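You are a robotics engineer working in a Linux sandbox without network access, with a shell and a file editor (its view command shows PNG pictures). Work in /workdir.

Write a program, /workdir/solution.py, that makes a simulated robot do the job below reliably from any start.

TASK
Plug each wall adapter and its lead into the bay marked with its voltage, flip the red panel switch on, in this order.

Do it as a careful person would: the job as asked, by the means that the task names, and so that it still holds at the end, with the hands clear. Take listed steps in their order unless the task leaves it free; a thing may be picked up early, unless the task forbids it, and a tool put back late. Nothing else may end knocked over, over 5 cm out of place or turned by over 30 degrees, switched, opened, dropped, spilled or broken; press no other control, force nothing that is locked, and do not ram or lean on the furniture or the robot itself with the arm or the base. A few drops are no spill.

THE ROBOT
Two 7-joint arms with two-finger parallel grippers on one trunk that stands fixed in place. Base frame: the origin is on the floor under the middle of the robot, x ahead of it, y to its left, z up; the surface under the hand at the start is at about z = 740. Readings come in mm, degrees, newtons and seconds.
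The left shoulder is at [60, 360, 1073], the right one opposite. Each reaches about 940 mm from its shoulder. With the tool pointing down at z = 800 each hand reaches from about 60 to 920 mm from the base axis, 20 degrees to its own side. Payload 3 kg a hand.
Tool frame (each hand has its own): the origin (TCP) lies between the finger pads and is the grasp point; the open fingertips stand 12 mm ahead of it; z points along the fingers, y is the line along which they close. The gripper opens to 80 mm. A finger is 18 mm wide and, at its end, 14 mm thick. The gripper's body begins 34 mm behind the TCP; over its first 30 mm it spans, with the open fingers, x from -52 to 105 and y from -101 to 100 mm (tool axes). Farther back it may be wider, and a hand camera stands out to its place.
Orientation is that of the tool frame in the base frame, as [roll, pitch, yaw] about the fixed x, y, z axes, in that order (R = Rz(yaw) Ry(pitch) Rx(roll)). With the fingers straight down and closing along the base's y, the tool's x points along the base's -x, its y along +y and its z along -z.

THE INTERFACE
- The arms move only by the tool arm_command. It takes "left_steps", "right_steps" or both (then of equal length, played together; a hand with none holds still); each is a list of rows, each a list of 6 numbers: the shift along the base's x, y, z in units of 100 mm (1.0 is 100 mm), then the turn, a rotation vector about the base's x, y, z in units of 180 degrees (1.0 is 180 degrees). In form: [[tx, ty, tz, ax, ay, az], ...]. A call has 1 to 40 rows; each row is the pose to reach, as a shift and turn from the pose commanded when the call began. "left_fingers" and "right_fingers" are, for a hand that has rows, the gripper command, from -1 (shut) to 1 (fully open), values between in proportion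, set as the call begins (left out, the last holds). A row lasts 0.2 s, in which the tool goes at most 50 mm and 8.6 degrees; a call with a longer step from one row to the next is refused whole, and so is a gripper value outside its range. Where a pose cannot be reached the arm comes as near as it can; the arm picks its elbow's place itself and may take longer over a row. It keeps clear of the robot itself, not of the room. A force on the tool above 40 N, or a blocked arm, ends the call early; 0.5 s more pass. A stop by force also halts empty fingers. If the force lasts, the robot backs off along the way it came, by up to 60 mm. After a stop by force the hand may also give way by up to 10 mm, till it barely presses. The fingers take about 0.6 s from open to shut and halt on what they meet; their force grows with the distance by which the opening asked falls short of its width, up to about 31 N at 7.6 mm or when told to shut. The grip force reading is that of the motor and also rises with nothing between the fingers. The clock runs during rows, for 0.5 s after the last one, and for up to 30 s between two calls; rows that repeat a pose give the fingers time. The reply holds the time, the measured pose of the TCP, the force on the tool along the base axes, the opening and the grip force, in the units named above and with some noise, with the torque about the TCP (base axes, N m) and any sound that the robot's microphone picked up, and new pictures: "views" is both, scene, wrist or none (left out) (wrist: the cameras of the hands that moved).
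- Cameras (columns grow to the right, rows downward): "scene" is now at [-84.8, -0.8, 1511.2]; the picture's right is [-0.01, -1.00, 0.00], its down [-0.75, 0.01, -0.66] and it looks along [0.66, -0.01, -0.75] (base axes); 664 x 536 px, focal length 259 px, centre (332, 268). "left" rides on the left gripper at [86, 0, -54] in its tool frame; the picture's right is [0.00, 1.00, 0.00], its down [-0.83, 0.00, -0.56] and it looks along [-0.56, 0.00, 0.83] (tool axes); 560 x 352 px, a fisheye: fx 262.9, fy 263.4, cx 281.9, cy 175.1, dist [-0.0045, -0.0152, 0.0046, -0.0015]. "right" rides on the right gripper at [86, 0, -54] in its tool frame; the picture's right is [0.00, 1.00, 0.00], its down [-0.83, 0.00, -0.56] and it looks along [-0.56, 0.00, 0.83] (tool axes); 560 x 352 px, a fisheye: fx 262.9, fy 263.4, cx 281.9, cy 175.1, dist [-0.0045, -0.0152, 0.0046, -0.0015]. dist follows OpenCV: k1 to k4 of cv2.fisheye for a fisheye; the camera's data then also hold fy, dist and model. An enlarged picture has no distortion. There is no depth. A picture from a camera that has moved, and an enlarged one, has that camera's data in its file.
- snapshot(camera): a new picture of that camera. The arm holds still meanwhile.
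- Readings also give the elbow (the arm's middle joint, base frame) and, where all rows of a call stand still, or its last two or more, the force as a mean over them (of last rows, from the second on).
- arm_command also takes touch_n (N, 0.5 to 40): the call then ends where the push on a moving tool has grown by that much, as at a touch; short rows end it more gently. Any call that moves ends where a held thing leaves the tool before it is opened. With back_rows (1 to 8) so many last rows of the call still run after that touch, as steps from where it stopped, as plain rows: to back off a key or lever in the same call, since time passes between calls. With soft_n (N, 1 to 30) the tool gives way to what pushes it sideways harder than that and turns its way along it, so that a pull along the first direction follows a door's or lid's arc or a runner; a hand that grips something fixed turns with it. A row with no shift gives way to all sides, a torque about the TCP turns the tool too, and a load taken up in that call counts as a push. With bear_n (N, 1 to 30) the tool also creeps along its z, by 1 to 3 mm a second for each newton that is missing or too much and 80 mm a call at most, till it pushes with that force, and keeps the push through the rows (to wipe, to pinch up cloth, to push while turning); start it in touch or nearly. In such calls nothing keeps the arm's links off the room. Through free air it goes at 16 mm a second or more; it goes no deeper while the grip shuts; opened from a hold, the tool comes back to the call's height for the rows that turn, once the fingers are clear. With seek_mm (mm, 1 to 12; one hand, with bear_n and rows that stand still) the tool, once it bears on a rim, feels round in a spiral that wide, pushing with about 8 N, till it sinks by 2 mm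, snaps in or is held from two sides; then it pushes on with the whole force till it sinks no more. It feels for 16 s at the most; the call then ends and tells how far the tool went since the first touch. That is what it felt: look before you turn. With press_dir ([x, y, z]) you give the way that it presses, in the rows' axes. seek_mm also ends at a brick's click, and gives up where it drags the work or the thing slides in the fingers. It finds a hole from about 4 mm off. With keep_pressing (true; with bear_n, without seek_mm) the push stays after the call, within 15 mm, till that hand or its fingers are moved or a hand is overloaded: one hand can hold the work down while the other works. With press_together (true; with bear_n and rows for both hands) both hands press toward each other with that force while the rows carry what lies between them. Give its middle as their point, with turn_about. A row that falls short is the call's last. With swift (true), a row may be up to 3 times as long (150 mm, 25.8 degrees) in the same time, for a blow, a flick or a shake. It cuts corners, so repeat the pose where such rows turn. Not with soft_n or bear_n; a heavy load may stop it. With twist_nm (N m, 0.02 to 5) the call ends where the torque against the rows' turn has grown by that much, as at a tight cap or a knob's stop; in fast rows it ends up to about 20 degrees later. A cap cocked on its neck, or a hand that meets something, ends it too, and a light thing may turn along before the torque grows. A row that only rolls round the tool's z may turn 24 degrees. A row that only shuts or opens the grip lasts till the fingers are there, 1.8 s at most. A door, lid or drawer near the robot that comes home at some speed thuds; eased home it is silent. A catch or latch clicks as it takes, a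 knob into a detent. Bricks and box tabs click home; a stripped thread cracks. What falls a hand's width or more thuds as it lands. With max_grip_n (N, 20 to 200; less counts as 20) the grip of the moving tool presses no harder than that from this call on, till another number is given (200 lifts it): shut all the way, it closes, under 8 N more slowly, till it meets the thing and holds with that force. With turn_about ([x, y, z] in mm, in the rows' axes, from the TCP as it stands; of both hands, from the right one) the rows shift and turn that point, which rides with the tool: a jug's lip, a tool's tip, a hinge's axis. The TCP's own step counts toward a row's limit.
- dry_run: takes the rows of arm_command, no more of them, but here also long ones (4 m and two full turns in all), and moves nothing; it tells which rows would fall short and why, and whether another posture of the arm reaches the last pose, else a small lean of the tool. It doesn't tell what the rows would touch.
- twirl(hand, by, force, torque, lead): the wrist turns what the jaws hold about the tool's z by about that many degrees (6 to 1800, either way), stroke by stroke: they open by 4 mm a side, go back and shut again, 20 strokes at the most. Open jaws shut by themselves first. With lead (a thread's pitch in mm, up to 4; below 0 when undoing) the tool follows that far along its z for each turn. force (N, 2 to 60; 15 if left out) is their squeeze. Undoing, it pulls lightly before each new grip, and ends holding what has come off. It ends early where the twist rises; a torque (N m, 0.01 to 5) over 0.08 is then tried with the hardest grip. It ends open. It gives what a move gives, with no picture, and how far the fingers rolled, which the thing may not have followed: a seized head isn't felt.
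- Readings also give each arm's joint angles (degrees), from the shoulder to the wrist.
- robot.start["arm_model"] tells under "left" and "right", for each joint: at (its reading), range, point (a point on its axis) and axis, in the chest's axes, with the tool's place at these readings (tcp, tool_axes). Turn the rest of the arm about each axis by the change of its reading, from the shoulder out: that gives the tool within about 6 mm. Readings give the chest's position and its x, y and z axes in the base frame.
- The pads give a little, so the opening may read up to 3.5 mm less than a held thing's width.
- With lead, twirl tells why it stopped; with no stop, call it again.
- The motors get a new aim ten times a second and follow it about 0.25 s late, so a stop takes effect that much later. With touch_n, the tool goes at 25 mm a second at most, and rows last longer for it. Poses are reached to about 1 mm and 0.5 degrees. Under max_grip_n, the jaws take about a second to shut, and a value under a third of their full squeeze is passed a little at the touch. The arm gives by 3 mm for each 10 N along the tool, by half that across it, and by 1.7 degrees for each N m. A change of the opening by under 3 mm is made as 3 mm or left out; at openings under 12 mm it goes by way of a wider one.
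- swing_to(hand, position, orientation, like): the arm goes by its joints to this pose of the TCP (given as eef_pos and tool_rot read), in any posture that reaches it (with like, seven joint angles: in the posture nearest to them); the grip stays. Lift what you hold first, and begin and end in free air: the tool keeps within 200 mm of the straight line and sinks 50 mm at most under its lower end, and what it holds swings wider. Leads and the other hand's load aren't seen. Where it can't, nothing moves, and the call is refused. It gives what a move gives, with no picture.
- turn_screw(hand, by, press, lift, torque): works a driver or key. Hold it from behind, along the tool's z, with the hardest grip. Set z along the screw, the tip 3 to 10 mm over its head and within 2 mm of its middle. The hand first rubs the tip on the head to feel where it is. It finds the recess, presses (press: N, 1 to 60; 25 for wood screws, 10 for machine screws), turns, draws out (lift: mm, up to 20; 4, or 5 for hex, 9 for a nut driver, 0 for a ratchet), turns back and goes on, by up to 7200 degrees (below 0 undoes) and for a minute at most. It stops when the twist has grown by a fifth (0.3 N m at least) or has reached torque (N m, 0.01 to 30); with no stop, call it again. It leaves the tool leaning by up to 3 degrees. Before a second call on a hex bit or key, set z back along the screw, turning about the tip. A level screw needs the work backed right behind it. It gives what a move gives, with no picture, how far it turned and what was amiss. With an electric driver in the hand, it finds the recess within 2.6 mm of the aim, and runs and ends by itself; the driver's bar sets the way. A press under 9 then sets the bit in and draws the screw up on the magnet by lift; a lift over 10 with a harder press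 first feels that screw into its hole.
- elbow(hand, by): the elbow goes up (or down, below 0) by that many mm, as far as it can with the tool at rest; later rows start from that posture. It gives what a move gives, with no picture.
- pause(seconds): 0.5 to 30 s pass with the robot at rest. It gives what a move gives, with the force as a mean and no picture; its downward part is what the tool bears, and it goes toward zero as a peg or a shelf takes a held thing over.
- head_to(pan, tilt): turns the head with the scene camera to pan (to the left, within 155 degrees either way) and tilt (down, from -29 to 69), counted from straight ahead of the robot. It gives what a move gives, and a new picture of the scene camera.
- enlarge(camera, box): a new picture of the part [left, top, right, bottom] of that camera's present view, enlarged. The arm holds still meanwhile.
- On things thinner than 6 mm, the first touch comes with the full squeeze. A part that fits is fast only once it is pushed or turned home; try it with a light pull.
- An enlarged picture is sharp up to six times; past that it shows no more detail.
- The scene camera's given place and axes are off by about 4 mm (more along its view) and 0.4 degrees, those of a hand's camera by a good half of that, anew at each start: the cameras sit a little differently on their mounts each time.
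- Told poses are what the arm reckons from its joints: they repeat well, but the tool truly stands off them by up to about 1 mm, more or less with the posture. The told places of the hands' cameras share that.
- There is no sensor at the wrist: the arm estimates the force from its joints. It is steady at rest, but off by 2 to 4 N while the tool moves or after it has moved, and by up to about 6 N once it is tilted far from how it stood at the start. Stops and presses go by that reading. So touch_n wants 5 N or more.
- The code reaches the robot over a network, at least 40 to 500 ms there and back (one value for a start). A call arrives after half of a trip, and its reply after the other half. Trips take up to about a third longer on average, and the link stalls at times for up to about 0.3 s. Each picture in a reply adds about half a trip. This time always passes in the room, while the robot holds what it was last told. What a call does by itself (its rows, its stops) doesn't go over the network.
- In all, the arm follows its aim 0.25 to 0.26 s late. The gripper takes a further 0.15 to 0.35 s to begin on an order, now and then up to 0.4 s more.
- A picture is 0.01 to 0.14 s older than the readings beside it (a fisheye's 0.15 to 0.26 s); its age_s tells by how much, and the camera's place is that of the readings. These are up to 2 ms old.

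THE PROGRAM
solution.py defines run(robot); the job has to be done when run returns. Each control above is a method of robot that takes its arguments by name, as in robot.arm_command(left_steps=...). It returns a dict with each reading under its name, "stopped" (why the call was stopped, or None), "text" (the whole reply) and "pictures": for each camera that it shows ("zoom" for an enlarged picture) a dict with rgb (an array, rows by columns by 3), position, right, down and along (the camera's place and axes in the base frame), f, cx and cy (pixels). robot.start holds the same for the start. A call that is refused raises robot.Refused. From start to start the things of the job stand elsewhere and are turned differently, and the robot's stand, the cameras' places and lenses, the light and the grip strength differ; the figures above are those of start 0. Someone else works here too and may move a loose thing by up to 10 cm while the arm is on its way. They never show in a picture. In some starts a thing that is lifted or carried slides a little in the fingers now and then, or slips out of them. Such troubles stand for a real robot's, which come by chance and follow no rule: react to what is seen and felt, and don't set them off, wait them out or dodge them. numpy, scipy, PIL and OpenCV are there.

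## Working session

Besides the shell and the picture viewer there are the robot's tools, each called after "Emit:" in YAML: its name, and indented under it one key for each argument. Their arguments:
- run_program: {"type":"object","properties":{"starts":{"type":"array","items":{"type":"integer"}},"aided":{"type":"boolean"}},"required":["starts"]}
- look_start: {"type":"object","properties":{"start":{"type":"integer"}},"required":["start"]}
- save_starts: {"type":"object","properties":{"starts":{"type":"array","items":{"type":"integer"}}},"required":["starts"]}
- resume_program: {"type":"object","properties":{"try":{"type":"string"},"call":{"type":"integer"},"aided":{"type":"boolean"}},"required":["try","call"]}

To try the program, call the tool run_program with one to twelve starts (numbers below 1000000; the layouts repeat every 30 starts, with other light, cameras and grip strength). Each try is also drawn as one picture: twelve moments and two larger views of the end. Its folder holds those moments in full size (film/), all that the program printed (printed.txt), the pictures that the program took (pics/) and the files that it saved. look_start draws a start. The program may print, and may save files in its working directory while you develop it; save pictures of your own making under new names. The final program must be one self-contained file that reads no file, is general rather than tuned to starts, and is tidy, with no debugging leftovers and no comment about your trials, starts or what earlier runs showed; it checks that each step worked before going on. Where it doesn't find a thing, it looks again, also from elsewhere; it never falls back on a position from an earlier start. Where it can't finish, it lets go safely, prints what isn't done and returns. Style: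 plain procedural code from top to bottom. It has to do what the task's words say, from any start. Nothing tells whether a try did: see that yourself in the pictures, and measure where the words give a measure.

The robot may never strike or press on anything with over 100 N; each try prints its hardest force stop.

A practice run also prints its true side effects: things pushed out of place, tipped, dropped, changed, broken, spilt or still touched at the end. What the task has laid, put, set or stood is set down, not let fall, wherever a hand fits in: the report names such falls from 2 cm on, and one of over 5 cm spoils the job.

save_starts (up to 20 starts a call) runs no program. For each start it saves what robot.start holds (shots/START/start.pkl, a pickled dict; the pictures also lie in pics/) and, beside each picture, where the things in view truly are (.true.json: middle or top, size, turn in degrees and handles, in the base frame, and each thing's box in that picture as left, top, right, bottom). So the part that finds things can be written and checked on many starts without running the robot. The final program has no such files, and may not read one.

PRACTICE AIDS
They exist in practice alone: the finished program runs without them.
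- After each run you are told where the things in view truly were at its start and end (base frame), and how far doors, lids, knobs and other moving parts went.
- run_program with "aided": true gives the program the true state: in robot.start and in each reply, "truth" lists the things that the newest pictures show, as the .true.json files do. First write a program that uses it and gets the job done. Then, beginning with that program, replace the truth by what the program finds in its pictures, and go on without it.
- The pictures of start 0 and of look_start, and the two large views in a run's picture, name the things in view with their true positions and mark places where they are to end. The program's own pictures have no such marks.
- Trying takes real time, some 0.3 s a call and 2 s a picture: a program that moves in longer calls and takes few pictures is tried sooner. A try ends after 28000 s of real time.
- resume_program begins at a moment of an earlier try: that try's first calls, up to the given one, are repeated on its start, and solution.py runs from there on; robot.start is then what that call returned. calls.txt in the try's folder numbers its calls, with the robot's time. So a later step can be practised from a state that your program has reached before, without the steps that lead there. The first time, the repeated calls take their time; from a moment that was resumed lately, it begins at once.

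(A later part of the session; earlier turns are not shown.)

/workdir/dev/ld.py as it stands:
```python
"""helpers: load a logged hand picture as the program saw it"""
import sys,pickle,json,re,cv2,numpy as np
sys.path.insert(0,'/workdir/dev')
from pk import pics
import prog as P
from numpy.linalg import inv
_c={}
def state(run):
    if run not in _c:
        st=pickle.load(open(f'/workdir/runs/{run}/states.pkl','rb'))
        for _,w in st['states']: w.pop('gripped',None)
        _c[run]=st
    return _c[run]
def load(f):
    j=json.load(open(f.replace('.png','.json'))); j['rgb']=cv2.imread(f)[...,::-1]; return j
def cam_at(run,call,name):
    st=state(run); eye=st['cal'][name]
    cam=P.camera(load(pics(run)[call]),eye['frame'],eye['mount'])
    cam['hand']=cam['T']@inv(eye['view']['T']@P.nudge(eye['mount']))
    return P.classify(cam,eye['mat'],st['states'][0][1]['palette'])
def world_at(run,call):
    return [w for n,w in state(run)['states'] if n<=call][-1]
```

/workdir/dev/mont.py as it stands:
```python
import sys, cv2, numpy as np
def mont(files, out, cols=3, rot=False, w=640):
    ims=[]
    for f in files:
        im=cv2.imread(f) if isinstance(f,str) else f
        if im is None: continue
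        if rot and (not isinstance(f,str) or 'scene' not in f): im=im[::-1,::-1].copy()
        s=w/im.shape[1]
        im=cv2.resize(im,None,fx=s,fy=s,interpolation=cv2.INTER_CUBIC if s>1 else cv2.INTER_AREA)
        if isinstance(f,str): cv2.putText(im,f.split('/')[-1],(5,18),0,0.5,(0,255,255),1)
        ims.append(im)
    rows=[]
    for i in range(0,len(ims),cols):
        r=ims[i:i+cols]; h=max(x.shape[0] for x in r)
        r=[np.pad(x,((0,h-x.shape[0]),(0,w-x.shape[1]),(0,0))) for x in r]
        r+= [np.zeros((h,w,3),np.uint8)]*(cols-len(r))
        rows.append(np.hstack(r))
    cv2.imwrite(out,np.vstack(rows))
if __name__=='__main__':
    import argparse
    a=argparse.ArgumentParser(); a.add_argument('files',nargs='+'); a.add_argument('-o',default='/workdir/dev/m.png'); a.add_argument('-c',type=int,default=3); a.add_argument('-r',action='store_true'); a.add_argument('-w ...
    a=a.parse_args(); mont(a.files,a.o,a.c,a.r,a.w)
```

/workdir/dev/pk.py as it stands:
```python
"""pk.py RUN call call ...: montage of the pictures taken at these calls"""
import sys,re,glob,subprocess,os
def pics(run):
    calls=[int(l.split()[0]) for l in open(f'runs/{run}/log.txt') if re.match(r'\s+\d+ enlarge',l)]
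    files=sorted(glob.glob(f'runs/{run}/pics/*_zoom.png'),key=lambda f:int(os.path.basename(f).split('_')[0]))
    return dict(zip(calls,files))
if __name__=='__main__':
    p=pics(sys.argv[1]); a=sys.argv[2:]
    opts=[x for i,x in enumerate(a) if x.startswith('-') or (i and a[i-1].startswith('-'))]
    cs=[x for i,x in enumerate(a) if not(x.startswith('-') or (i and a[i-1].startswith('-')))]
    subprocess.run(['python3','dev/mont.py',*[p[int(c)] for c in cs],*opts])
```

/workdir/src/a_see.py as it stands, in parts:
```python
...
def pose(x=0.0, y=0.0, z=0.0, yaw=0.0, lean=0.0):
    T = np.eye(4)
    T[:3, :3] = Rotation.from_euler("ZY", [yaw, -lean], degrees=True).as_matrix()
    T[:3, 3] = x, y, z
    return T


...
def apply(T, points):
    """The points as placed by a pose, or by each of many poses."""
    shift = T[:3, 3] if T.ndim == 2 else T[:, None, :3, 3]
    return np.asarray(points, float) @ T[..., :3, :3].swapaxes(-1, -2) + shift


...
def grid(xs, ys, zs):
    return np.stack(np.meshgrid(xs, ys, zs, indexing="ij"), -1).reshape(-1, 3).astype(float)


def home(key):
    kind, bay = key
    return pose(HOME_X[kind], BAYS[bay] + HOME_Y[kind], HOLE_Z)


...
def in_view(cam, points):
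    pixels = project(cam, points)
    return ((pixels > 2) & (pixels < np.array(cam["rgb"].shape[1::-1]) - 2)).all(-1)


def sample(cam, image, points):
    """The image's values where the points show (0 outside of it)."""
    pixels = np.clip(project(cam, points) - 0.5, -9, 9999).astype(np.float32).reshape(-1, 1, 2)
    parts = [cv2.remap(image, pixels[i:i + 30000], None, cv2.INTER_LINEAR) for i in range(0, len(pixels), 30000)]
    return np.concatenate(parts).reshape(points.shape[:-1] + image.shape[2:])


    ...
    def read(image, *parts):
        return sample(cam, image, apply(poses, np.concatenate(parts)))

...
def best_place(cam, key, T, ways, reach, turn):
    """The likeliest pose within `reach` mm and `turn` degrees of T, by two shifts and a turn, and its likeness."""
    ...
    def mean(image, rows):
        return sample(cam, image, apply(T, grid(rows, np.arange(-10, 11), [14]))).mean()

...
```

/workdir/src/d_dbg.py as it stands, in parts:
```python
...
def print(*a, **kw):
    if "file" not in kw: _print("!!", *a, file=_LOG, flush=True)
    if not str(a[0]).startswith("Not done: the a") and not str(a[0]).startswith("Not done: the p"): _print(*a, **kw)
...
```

View /workdir/dev/m.png

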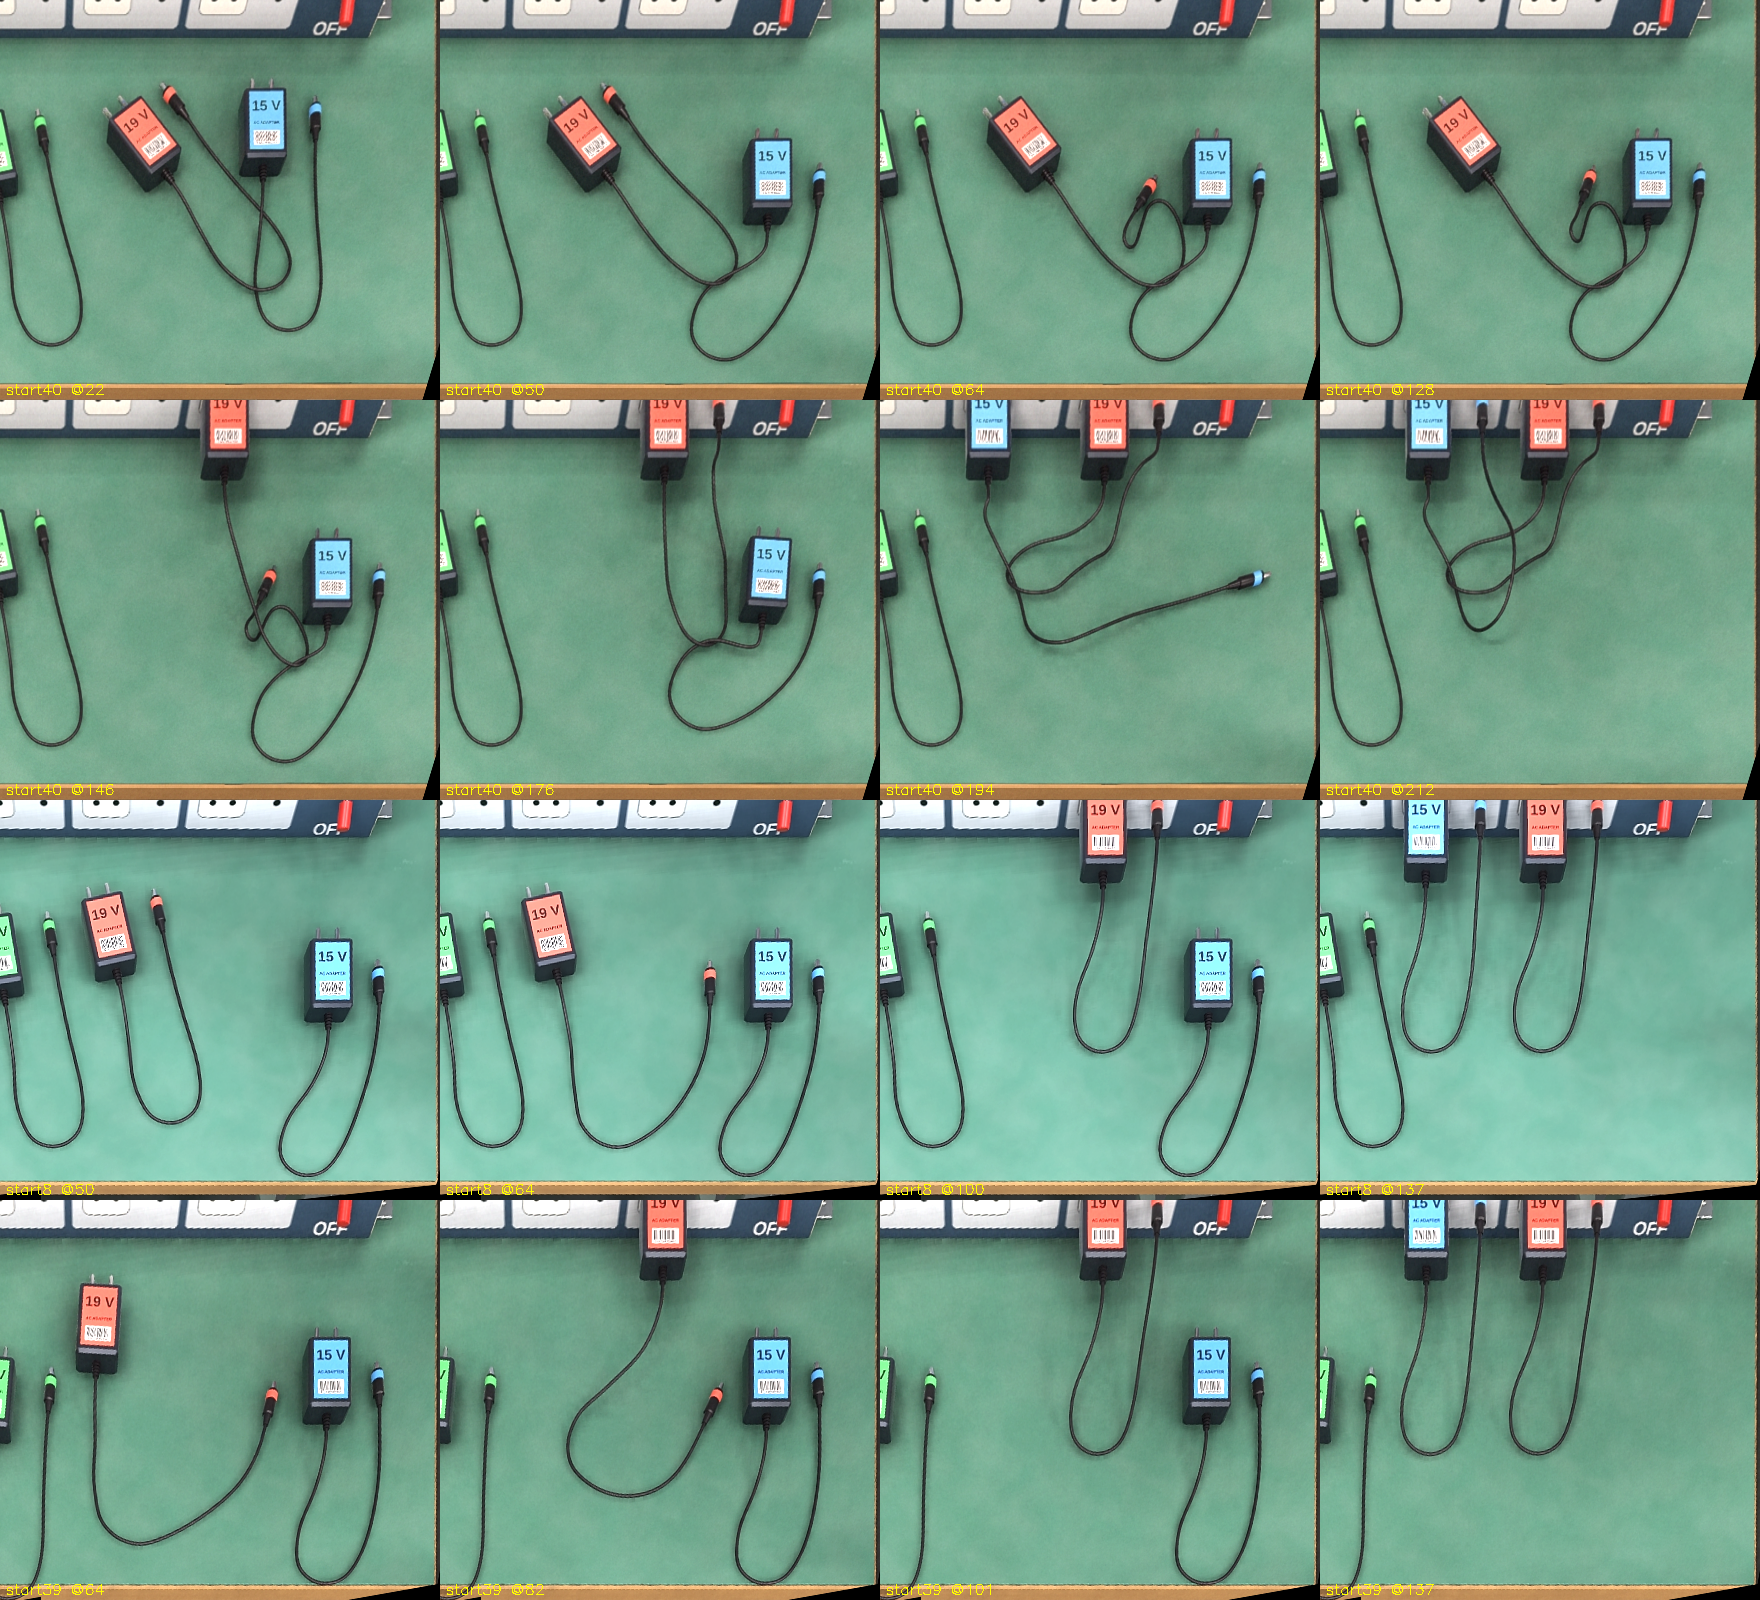

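```bash
cd /workdir && python3 - <<'E'
p='dev/sv.py'; s=open(p).read()
s=s.replace("    out=0\n","    out=0\n    call=max(int(l.split()[0]) for l in open(f'runs/{run}/log.txt') if \"enlarge {'camera': 'scene'\" in l and int(l.split()[0])<=call)\n")
open(p,'w').write(s)
E
python3 dev/sv.py R 012_start70 64 82 104 126 138 171 184 241 012_start30 22 64 100 300; python3 dev/lg.py 012_start70 82 138 | cut -c1-180 | grep -v " swi "; python3 dev/lg.py 012_start30 -j | cut -c1-170 | sed 's/ for [0-9]*$//'
```

```text
SV@82 A19*(-30 0 -0)
JOB (P19 (True,)) for 19
84 t133 arm r (-147.2 63.5 818.4 y-40.1 l24.9 r-0.0) F [1.4 2.2 0.2] w 17.9 {f} off [0.3 0.1 0.6] 0.1
85 enlarge
86 t135 arm r (-149.2 64.5 790.2 y-39.3 l24.8 r-0.0) F [-0.2 1.1 -0.4] w 17.9 off [0.1 0.1 0.4] 0.2
87 t137 arm r (-148.9 64.4 756.1 y-39.3 l24.8 r0.1) F [-0.2 0.8 -0.1] w 17.9 {touch_n: 9} off [ 0.4 -0. 0.3] 0.2
88 t138 arm r (-148.9 64.5 756.1 y-39.1 l25.2 r-0.3) F [0.0 1.5 0.4] w 9.9 {f}
89 enlarge
TAKEN P19 (-144.5 61.9 745.6 y-39.3 l-0.0 r0.0) grip (-5.5 -1.3 10.7 y0.2 l25.1 r-0.5) was (-145.1 60.9 745.6 y-39.2 l-0.0 r0.0)
90 t142 arm r (-78.1 59.5 793.0 y0.3 l25.2 r-0.7) F [-0.8 0.9 0.0] w 9.9 off [-0.2 -0.2 -0.1] 0.2
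91 enlarge
HOLD P19 (-73.3 58.9 782.5 y-0.0 l0.0 r-0.3) grip (-5.4 0.5 10.7 y0.2 l25.1 r-0.5)
92 t144 arm r (-32.9 61.3 790.7 y0.2 l25.2 r-0.7) F [-0.8 -0.3 -1.0] w 9.9 off [-0.1 -0.2 -0. ] 0.3
93 t147 arm r (-22.2 61.6 791.5 y0.3 l25.2 r-0.6) F [-6.2 -0.2 1.9] w 9.9 {touch_n: 11} off [-1.4 0.1 0.8] 0.2
94 t148 arm r (-21.0 62.1 791.7 y0.1 l24.5 r-0.7) F [-26.4 -4.1 2.0] w 9.9 {touch_n: 38} off [-7.1 0.5 0.2] 0.7
95 t149 arm r (-21.0 62.0 791.7 y-0.0 l24.6 r-0.7) F [-0.3 1.5 -1.8] w 9.9 {touch_n: 38} off [-0. -0.1 0. ] 0.1
96 enlarge
!! plug for bay 1: it doesnt show between the fingers
97 t151 arm r (-42.7 61.6 792.2 y0.1 l24.6 r-0.7) F [-1.9 1.0 0.1] w 9.9 {touch_n: 35} off [ 0. -0.4 0.5] 0.1
SPOT (-150.0 58.0 745.6 y0.0 l-0.0 r0.0)
98 t153 arm r (-155.4 58.4 792.5 y0.4 l25.1 r-0.4) F [0.8 1.8 0.8] w 9.9 off [-0.1 -0.1 0.3] 0.2
99 t156 arm r (-155.2 58.0 758.2 y0.4 l25.1 r-0.4) F [-0.1 -0.4 4.0] w 9.9 {touch_n: 9} off [ 0.2 -0.4 1.1] 0.0
100 t157 arm r (-155.2 58.4 758.1 y0.4 l25.1 r-0.3) F [-0.5 0.0 3.8] w 18.2 {f}
101 t159 arm r (-155.5 58.5 935.6 y0.4 l25.1 r-0.4) F [-1.2 -0.7 -0.4] w 17.9 off [-0.3 0.1 0.6] 0.1
SV@104
JOB (P19 (True,)) for 19
106 t167 arm r (-151.8 64.7 817.9 y-38.1 l25.0 r-0.1) F [-0.2 0.3 -0.2] w 17.9 {f} off [-0. 0.1 0.1] 0.1
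107 enlarge
108 t168 arm r (-155.6 66.0 790.0 y-35.4 l24.9 r-0.2) F [-1.8 2.1 1.0] w 17.9 off [-0.5 -0.3 0.2] 0.3
109 t171 arm r (-155.2 66.1 756.0 y-35.4 l24.9 r-0.2) F [-1.0 0.7 0.3] w 17.9 {touch_n: 9} off [-0.1 -0.2 0.2] 0.3
110 t172 arm r (-155.2 66.2 756.2 y-35.4 l24.9 r-0.2) F [-1.1 1.5 0.1] w 10.3 {f}
111 enlarge
TAKEN P19 (-151.2 63.0 745.6 y-35.5 l-0.0 r0.0) grip (-5.6 -0.0 10.7 y0.2 l24.8 r-0.4) was (-150.6 63.1 745.6 y-35.3 l-0.0 r0.0)
112 t175 arm r (-78.4 61.3 793.2 y-0.0 l25.0 r-0.5) F [-2.0 1.1 -0.1] w 10.3 off [-0.3 0.3 0. ] 0.3
113 enlarge
HOLD P19 (-73.5 61.3 782.4 y-0.2 l-0.0 r-0.2) grip (-5.7 -0.0 10.7 y0.2 l24.8 r-0.4)
114 t177 arm r (-33.4 61.1 791.4 y-0.1 l24.9 r-0.4) F [-0.2 1.0 1.5] w 10.3 off [-0.2 0.1 0.7] 0.3
115 t180 arm r (-23.3 61.3 791.9 y-0.1 l24.9 r-0.5) F [-4.3 0.0 1.1] w 10.3 {touch_n: 11} off [-2.1 0.3 1.2] 0.4
116 t181 arm r (-21.2 61.9 793.5 y-0.1 l24.5 r-0.5) F [-20.5 -1.4 4.5] w 10.3 {touch_n: 38} off [-7. 0.6 1.6] 0.4
117 t182 arm r (-22.2 62.0 794.4 y-0.1 l24.4 r-0.5) F [-3.2 0.1 0.3] w 10.3 {touch_n: 38} off [-1. 0.1 0.9] 0.1
118 enlarge
!! plug for bay 1: it doesnt show between the fingers
119 t184 arm r (-43.4 61.7 794.5 y-0.1 l24.5 r-0.5) F [-0.7 2.6 0.7] w 10.3 {touch_n: 35} off [-0.3 -0.3 0.1] 0.1
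SPOT (-150.0 58.0 745.6 y0.0 l-0.0 r0.0)
120 t186 arm r (-155.8 57.8 795.3 y-0.1 l24.7 r-0.4) F [0.5 2.6 -2.3] w 10.3 off [-0.1 -0.2 0.8] 0.3
121 t189 arm r (-155.9 57.3 758.1 y-0.1 l24.7 r-0.4) F [0.2 3.3 0.7] w 10.3 {touch_n: 9} off [-0.1 -0.5 0.9] 0.0
122 t190 arm r (-155.9 57.3 758.0 y-0.2 l24.7 r-0.3) F [0.8 3.4 1.8] w 18.6 {f}
123 t192 arm r (-156.6 57.4 935.9 y-0.1 l24.7 r-0.4) F [-0.6 -0.3 -1.4] w 18.2 off [-0.7 0.1 0.9] 0.1
SV@126 P19(-143 62 -65)
JOB (L19 (False,)) for 19
128 t201 arm r (-152.8 60.2 894.8 y-0.2 l9.7 r0.4) F [-0.5 1.8 -0.5] w 79.4 {f} off [-0.1 -1.5 -0.2] 0.5
129 enlarge
130 t203 arm r (-238.3 98.6 787.1 y3.2 l-0.5 r0.1) F [1.8 2.1 -0.5] w 14.1 {f} off [-1. -1.5 0.2] 0.6
131 t206 arm r (-237.4 98.6 753.6 y3.2 l-0.4 r0.1) F [-0.2 -0.1 -1.0] w 14.1 {touch_n: 9} off [-0.1 -1.5 0.7] 0.5
132 t207 arm r (-237.5 98.7 752.5 y3.2 l-0.4 r0.1) F [0.3 0.3 -1.0] w 1.9 {f}
133 t209 arm r (-270.8 98.7 757.3 y0.2 l-0.1 r0.1) F [2.7 3.7 0.0] w 1.9 {touch_n: 12} off [-0.8 -1.4 0.4] 0.2
134 t210 arm r (-270.8 98.7 757.4 y-0.2 l-0.1 r0.1) F [2.0 3.7 -0.1] w 14.1 {f}
135 t212 arm r (-271.0 97.3 934.8 y-0.2 l-0.0 r0.2) F [1.1 1.5 -0.9] w 14.1 off [-0.2 -1.4 -0.2] 0.1
SV@138 A15(-148 6 -14) P19(-143 64 -72)
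JOB (L19 (False,)) for 19
SV@22 A19(-87 207 -23) A15(-93 44 -10) A12(-156 326 11) A9(-131 599 0) A5(-142 445 -14) P19(-90 148 -24) P15(-84 -14 -9) P12(-128 274 11) P9(-112 543 1) P5(-138 386 -16) 
SV@36 P15(-149 -55 -2)  -> A15 aside
SV@50 A15(-150 3 0) P15(-150 -55 -14)  -> P19 aside
SV@64 P19(-151 58 -32)  -> A19 IN
SV@82 A19*(-30 0 -0) P19(-150 56 -14) P12(-124 268 55)  -> P19 IN
SV@100 P19*(-12 0 -0) P12(-124 267 64)  -> P12 aside
SV@114 P12(-190 275 30)  -> A15 IN
SV@132 A15*(-30 0 -0) P15(-153 -55 -60)  -> P15 IN
SV@150 P15*(-9 0 -0)  -> A9 aside
SV@164 A9(-150 662 0)  -> P9 aside
SV@178 P9(-168 608 10)  -> A5 IN
SV@196 A5*(-30 0 -0)  -> P5 IN
SV@214 P5*(-10 0 -0)  -> P9 aside
SV@228 P9(-149 392 -27)  -> A9 IN
SV@246 A9*(-30 0 -0)  -> P9 IN
SV@264 P9*(-12 0 -0)  -> A12 IN
SV@282 A12*(-30 0 -0) P12(-188 276 49)  -> P12 IN
SV@304 P12*(-10 0 -0)  -> None
SWITCH True
!! Done: all is plugged in and the switch is on
```

View /workdir/dev/m.png

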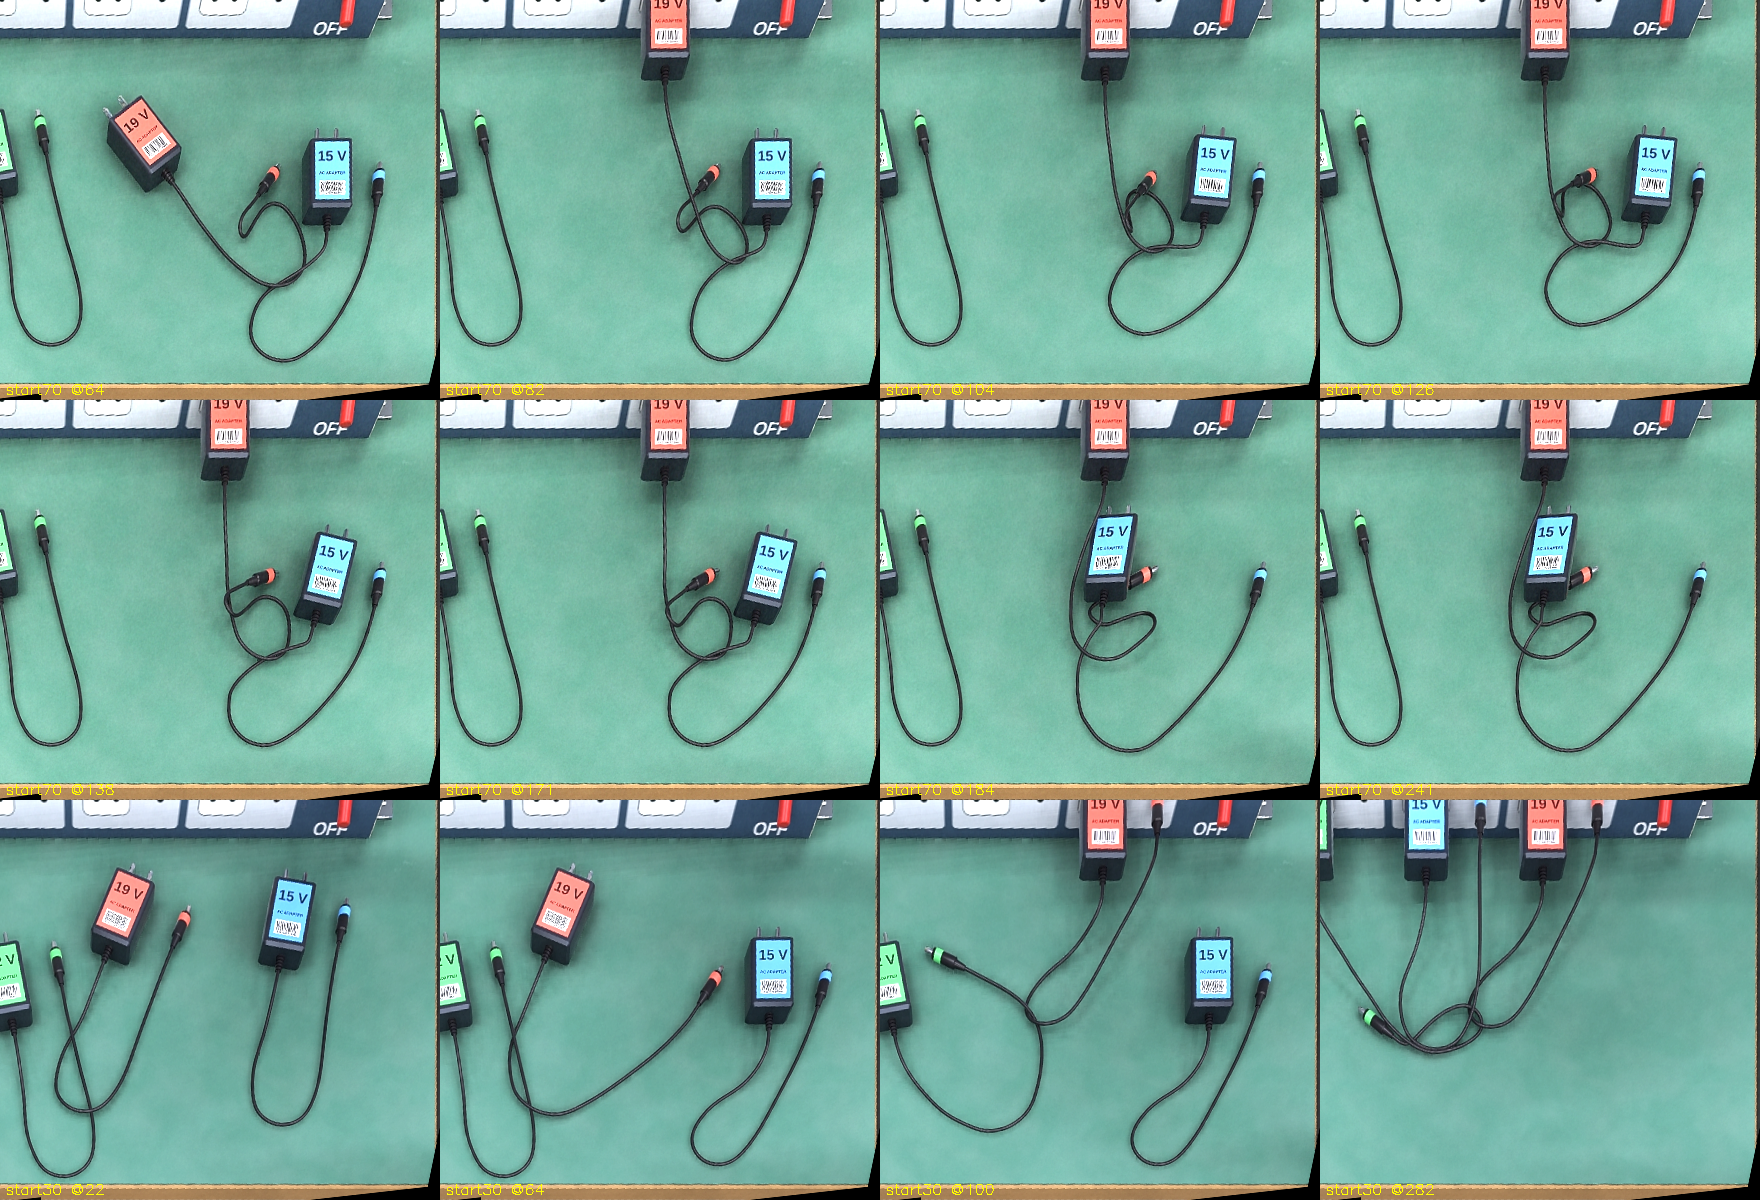

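```bash
cd /workdir && python3 dev/pk.py 012_start70 85 89 91 96 107 111 113 118 -c 4 -w 400; cp dev/m.png dev/m2.png; python3 dev/pk.py 012_start43 200 204 -c 2 -w 800
```

```text
(no output)
```

View /workdir/dev/m2.png

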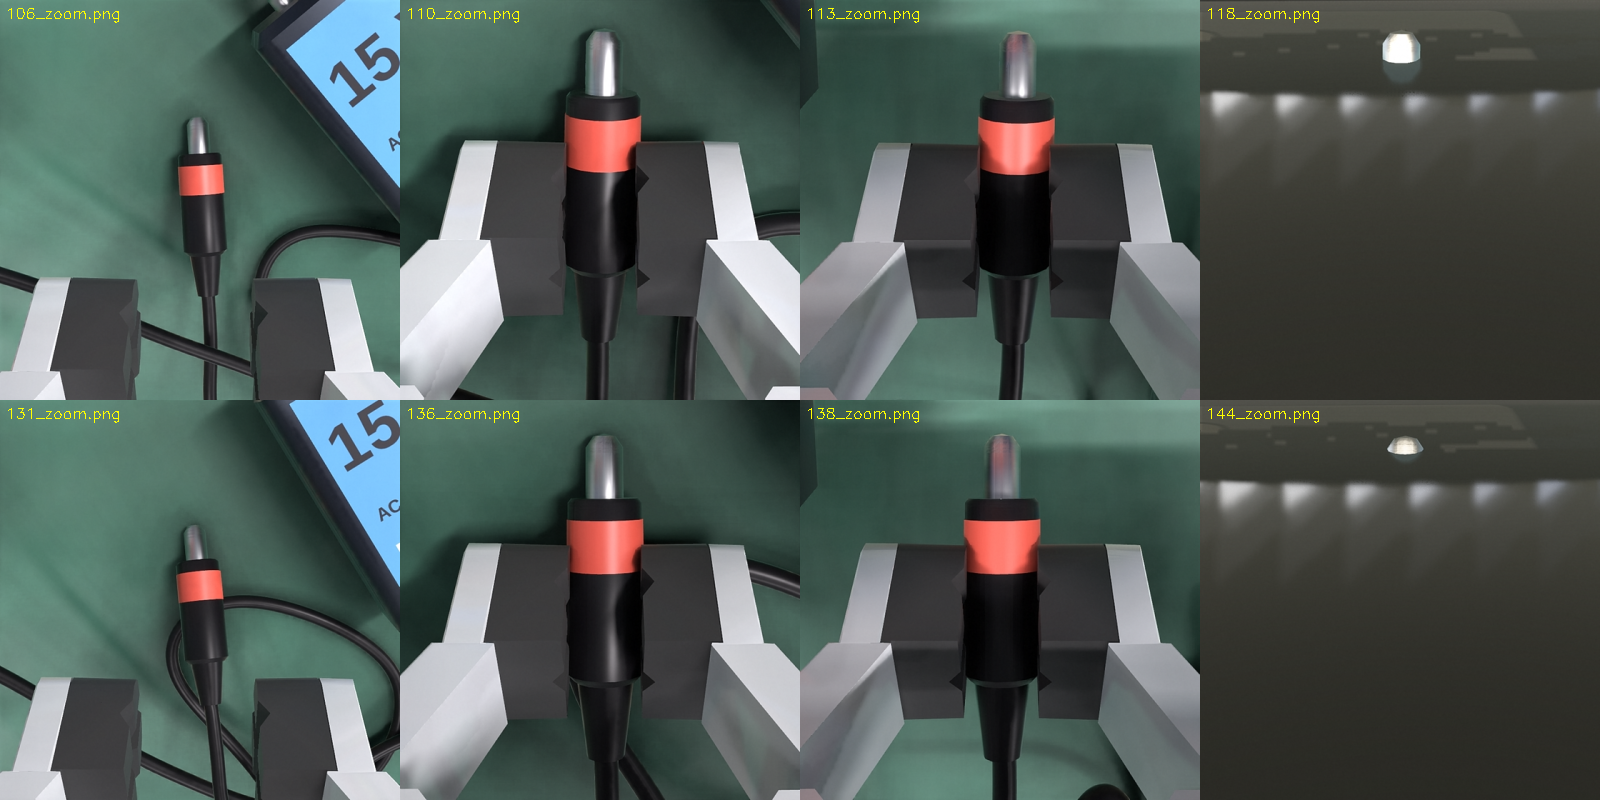

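View /workdir/dev/m.png

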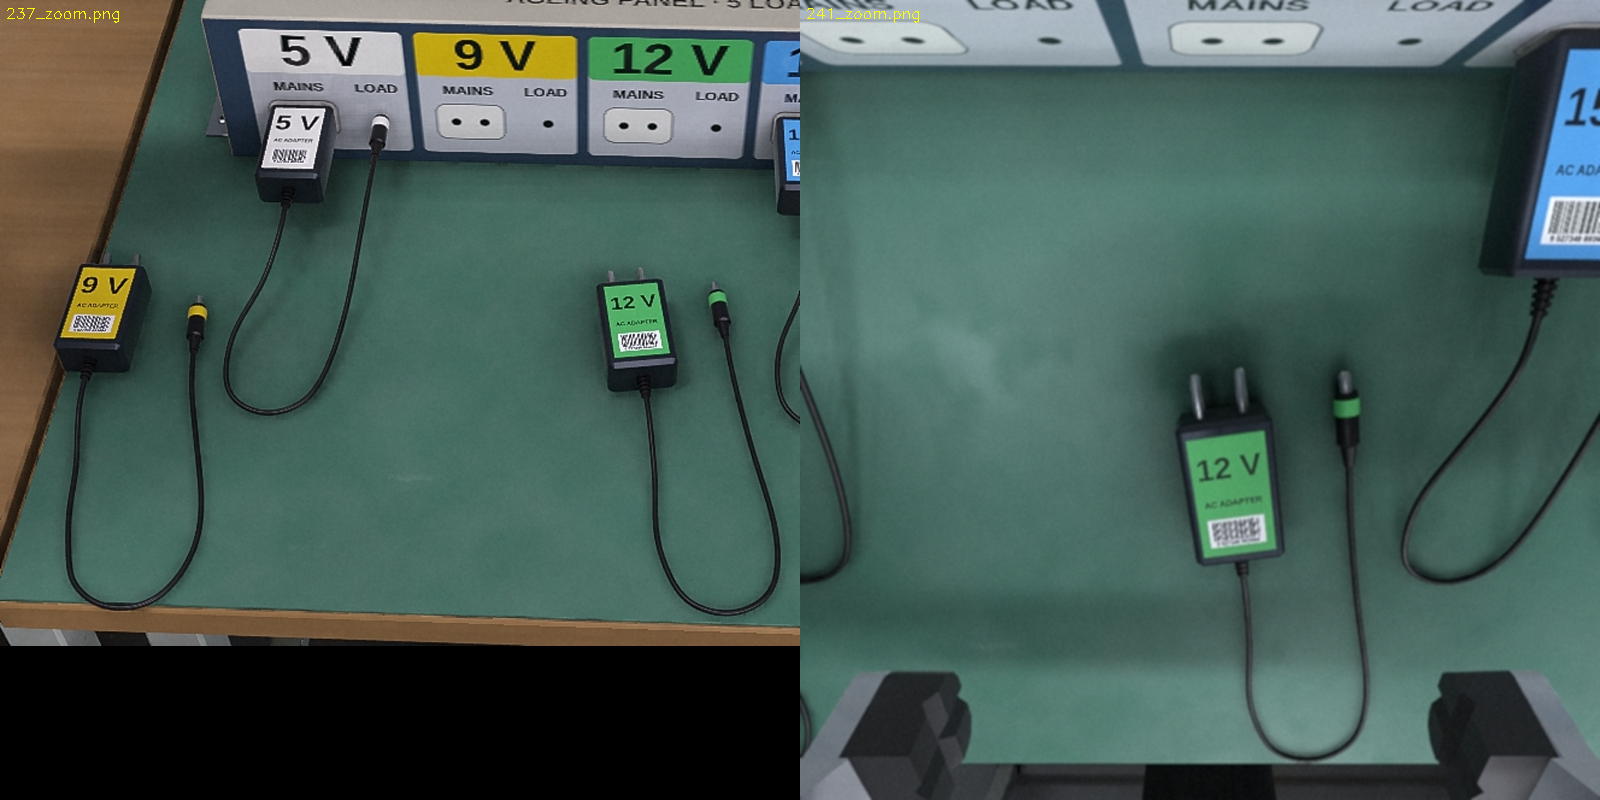

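```bash
cd /workdir && cat dev/kin.py | head -50; cat > dev/t22.py <<'E'
"""in_socket score stats over surveys; seated = plugged in the last state and not yet before"""
from ld import *
import glob,os,collections
rows=[]
for d in sorted(glob.glob('/workdir/runs/01[012]_*')):
    run=os.path.basename(d)
    if not os.path.exists(d+'/states.pkl'): continue
    st=state(run)['states']
    sc=[int(l.split()[0]) for l in open(d+'/log.txt') if "enlarge {'camera': 'scene'" in l]
    for n,w in [st[0],st[len(st)//2],st[-1]]:
        c=max(x for x in sc if x<=n)
        cams=[cam_at(run,c-1,'scene'),cam_at(run,c,'scene')]
        for key in P.KEYS:
            cam=max(cams,key=lambda cam:P.in_view(cam,P.apply(P.home(key),P.grid([-50,20],[-30,30],[0]))).sum())
            s,T=P.best_place(cam,key,P.home(key)@P.pose(-3),[0,1,5],6,6)
            g=P.grid
            def read(image,*parts): return P.sample(cam,image,P.apply(T,np.concatenate(parts))).mean()
            col,b=cam['classes'][key[1]],cam['classes'][P.BLACK]; fl=g(np.arange(-20,13,4),[-9,9],[0])
            rows.append((run,n,key,key in w['plugged'],float(s),T[0,3],read(col,g([3.5,5.5,7.5],[-3.5,0,3.5],[3])),read(b,g([-2,-6,-10],[-3,0,3],[2]),g([-14,-17,-20],[0],[1])),read(b,fl),read(col,fl)))
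pickle.dump(rows,open('/workdir/dev/rows22.pkl','wb'))
for key in P.KEYS:
    for pl in (True,False):
        v=np.array([r[4:] for r in rows if r[2]==key and r[3]==pl])
        print(key,pl,len(v),'score',np.percentile(v[:,0],[0,10,50,90,100]).round(2),'x',np.percentile(v[:,1],[0,50,100]).round(1) if pl else '',np.percentile(v[:,2:],[0,50],axis=0).round(2).tolist() if pl and key[0]=='plug' else '')
for r in rows:
    if r[2][0]=='plug' and not r[3] and r[4]>0.25: print(r[:3],np.round(r[4:],2))
E
time python3 dev/t22.py
```

```text
import pickle,sys,numpy as np
sys.path.insert(0,'dev')
from prog import *
S=pickle.load(open('shots/0/start.pkl','rb'));AM=S['arm_model'];CH=np.array([0,0,1073.])
def fk(hand,q):
    m=AM[hand];T=np.eye(4);pts=[]
    for a,p,q0,qi in zip(m['axis'],m['point'],m['at'],q):
        pts.append(apply(T,p)+CH)
        R=np.eye(4);R[:3,:3]=Rotation.from_rotvec(np.array(a)/norm(a)*(qi-q0),degrees=True).as_matrix();R[:3,3]=p-R[:3,:3]@p
        T=T@R
    E=np.eye(4);E[:3,:3]=np.array(m['tool_axes']).T;E[:3,3]=m['tcp']
    T=T@E;T[:3,3]+=CH
    return T@TOOL_TO_HAND,np.array(pts)
def ik(hand,T,like,w=np.ones(7)):
    lo,hi=np.array(AM[hand]['range']).T
    def e(q):
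        F=fk(hand,q)[0]
        return np.r_[F[:3,3]-T[:3,3],Rotation.from_matrix(F[:3,:3]@T[:3,:3].T).as_rotvec(degrees=True)*3,0.02*w*(q-like)]
    r=least_squares(e,np.clip(like,lo+1,hi-1),bounds=(lo,hi))
    return r.x,norm(r.fun[:6])
def smin(hand,q):
    F0=fk(hand,q)[0];J=[]
    for i in range(7):
        d=np.zeros(7);d[i]=0.1;F=fk(hand,q+d)[0]
        J.append(np.r_[(F[:3,3]-F0[:3,3])/300,Rotation.from_matrix(F[:3,:3]@F0[:3,:3].T).as_rotvec()]/np.radians(.1))
    return np.linalg.svd(np.array(J))[1][-1]
def manifold(hand,T,q,n=60,sign=1,step=12):
    out=[]
    def e(q):
        F=fk(hand,q)[0]
        return np.r_[(F[:3,3]-T[:3,3])/5,Rotation.from_matrix(F[:3,:3]@T[:3,:3].T).as_rotvec(degrees=True)]
    last=None
    for i in range(n):
        for _ in range(3):
            r=e(q);J=np.array([(e(q+d*.01)-r)/.01 for d in np.eye(7)]).T
            q=q-np.linalg.pinv(J)@r
        out.append(q)
        v=np.linalg.svd(J)[2][-1]
        if last is None: v*=-np.sign(v[0])*sign
        elif v@last<0: v=-v
        last=v;q=q+step*v
    return out
('adapter', 0) True 52 score [0.98 1.   1.   1.   1.  ] x [-32.  -30.5 -29. ] 
('adapter', 0) False 47 score [0.   0.   0.   0.   0.37] x  
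('adapter', 1) True 51 score [0.62 0.96 1.   1.   1.  ] x [-31.  -30.5 -29. ] 
('adapter', 1) False 48 score [0.   0.01 0.01 0.02 0.02] x  
('adapter', 2) True 34 score [0.87 0.97 0.99 1.   1.  ] x [-31.5 -30.  -29. ] 
('adapter', 2) False 65 score [0.01 0.02 0.02 0.03 0.08] x  
('adapter', 3) True 30 score [0.79 1.   1.   1.   1.  ] x [-31.  -30.5 -28.1] 
('adapter', 3) False 69 score [0.   0.   0.   0.   0.07] x  
('adapter', 4) True 38 score [0.62 0.96 0.97 0.97 0.97] x [-31.  -30.5 -29. ] 
('adapter', 4) False 61 score [0.15 0.19 0.21 0.23 0.25] x  
('plug', 0) True 48 score [0.8  0.95 0.98 0.99 0.99] x [-12.  -11.5  -8.5] [[1.0, 0.98, 0.01, 0.0], [1.0, 0.99, 0.02, 0.0]]
('plug', 0) False 51 score [0. 0. 0. 0. 0.] x  
('plug', 1) True 49 score [0.72 0.88 0.94 0.95 0.97] x [-11.5 -10.   -9. ] [[0.9, 0.96, 0.01, 0.02], [1.0, 0.98, 0.04, 0.03]]
('plug', 1) False 50 score [0. 0. 0. 0. 0.] x  
('plug', 2) True 33 score [0.57 0.82 0.88 0.9  0.92] x [-12.  -10.   -9.5] [[0.73, 0.98, 0.02, 0.04], [0.94, 0.98, 0.06, 0.05]]
('plug', 2) False 66 score [0.   0.   0.   0.   0.01] x  
('plug', 3) True 24 score [0.79 0.92 0.96 0.98 0.98] x [-12.  -11.   -8.5] [[0.99, 0.98, 0.01, 0.0], [1.0, 0.99, 0.06, 0.0]]
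('plug', 3) False 75 score [0.   0.   0.   0.   0.03] x  
('plug', 4) True 32 score [0.53 0.62 0.64 0.66 0.68] x [-12.  -10.5  -9.5] [[0.82, 0.99, 0.03, 0.39], [0.97, 0.99, 0.08, 0.72]]
('plug', 4) False 67 score [0.07 0.08 0.1  0.18 0.46] x  
('012_start43', 281, ('plug', 4)) [ 0.46 -9.56  0.65  0.97  0.01  0.67]
('012_start43', 509, ('plug', 4)) [ 0.46 -7.96  0.65  0.98  0.03  0.67]
real	1m12.398s
user	1m10.692s
sys	0m1.125s
```

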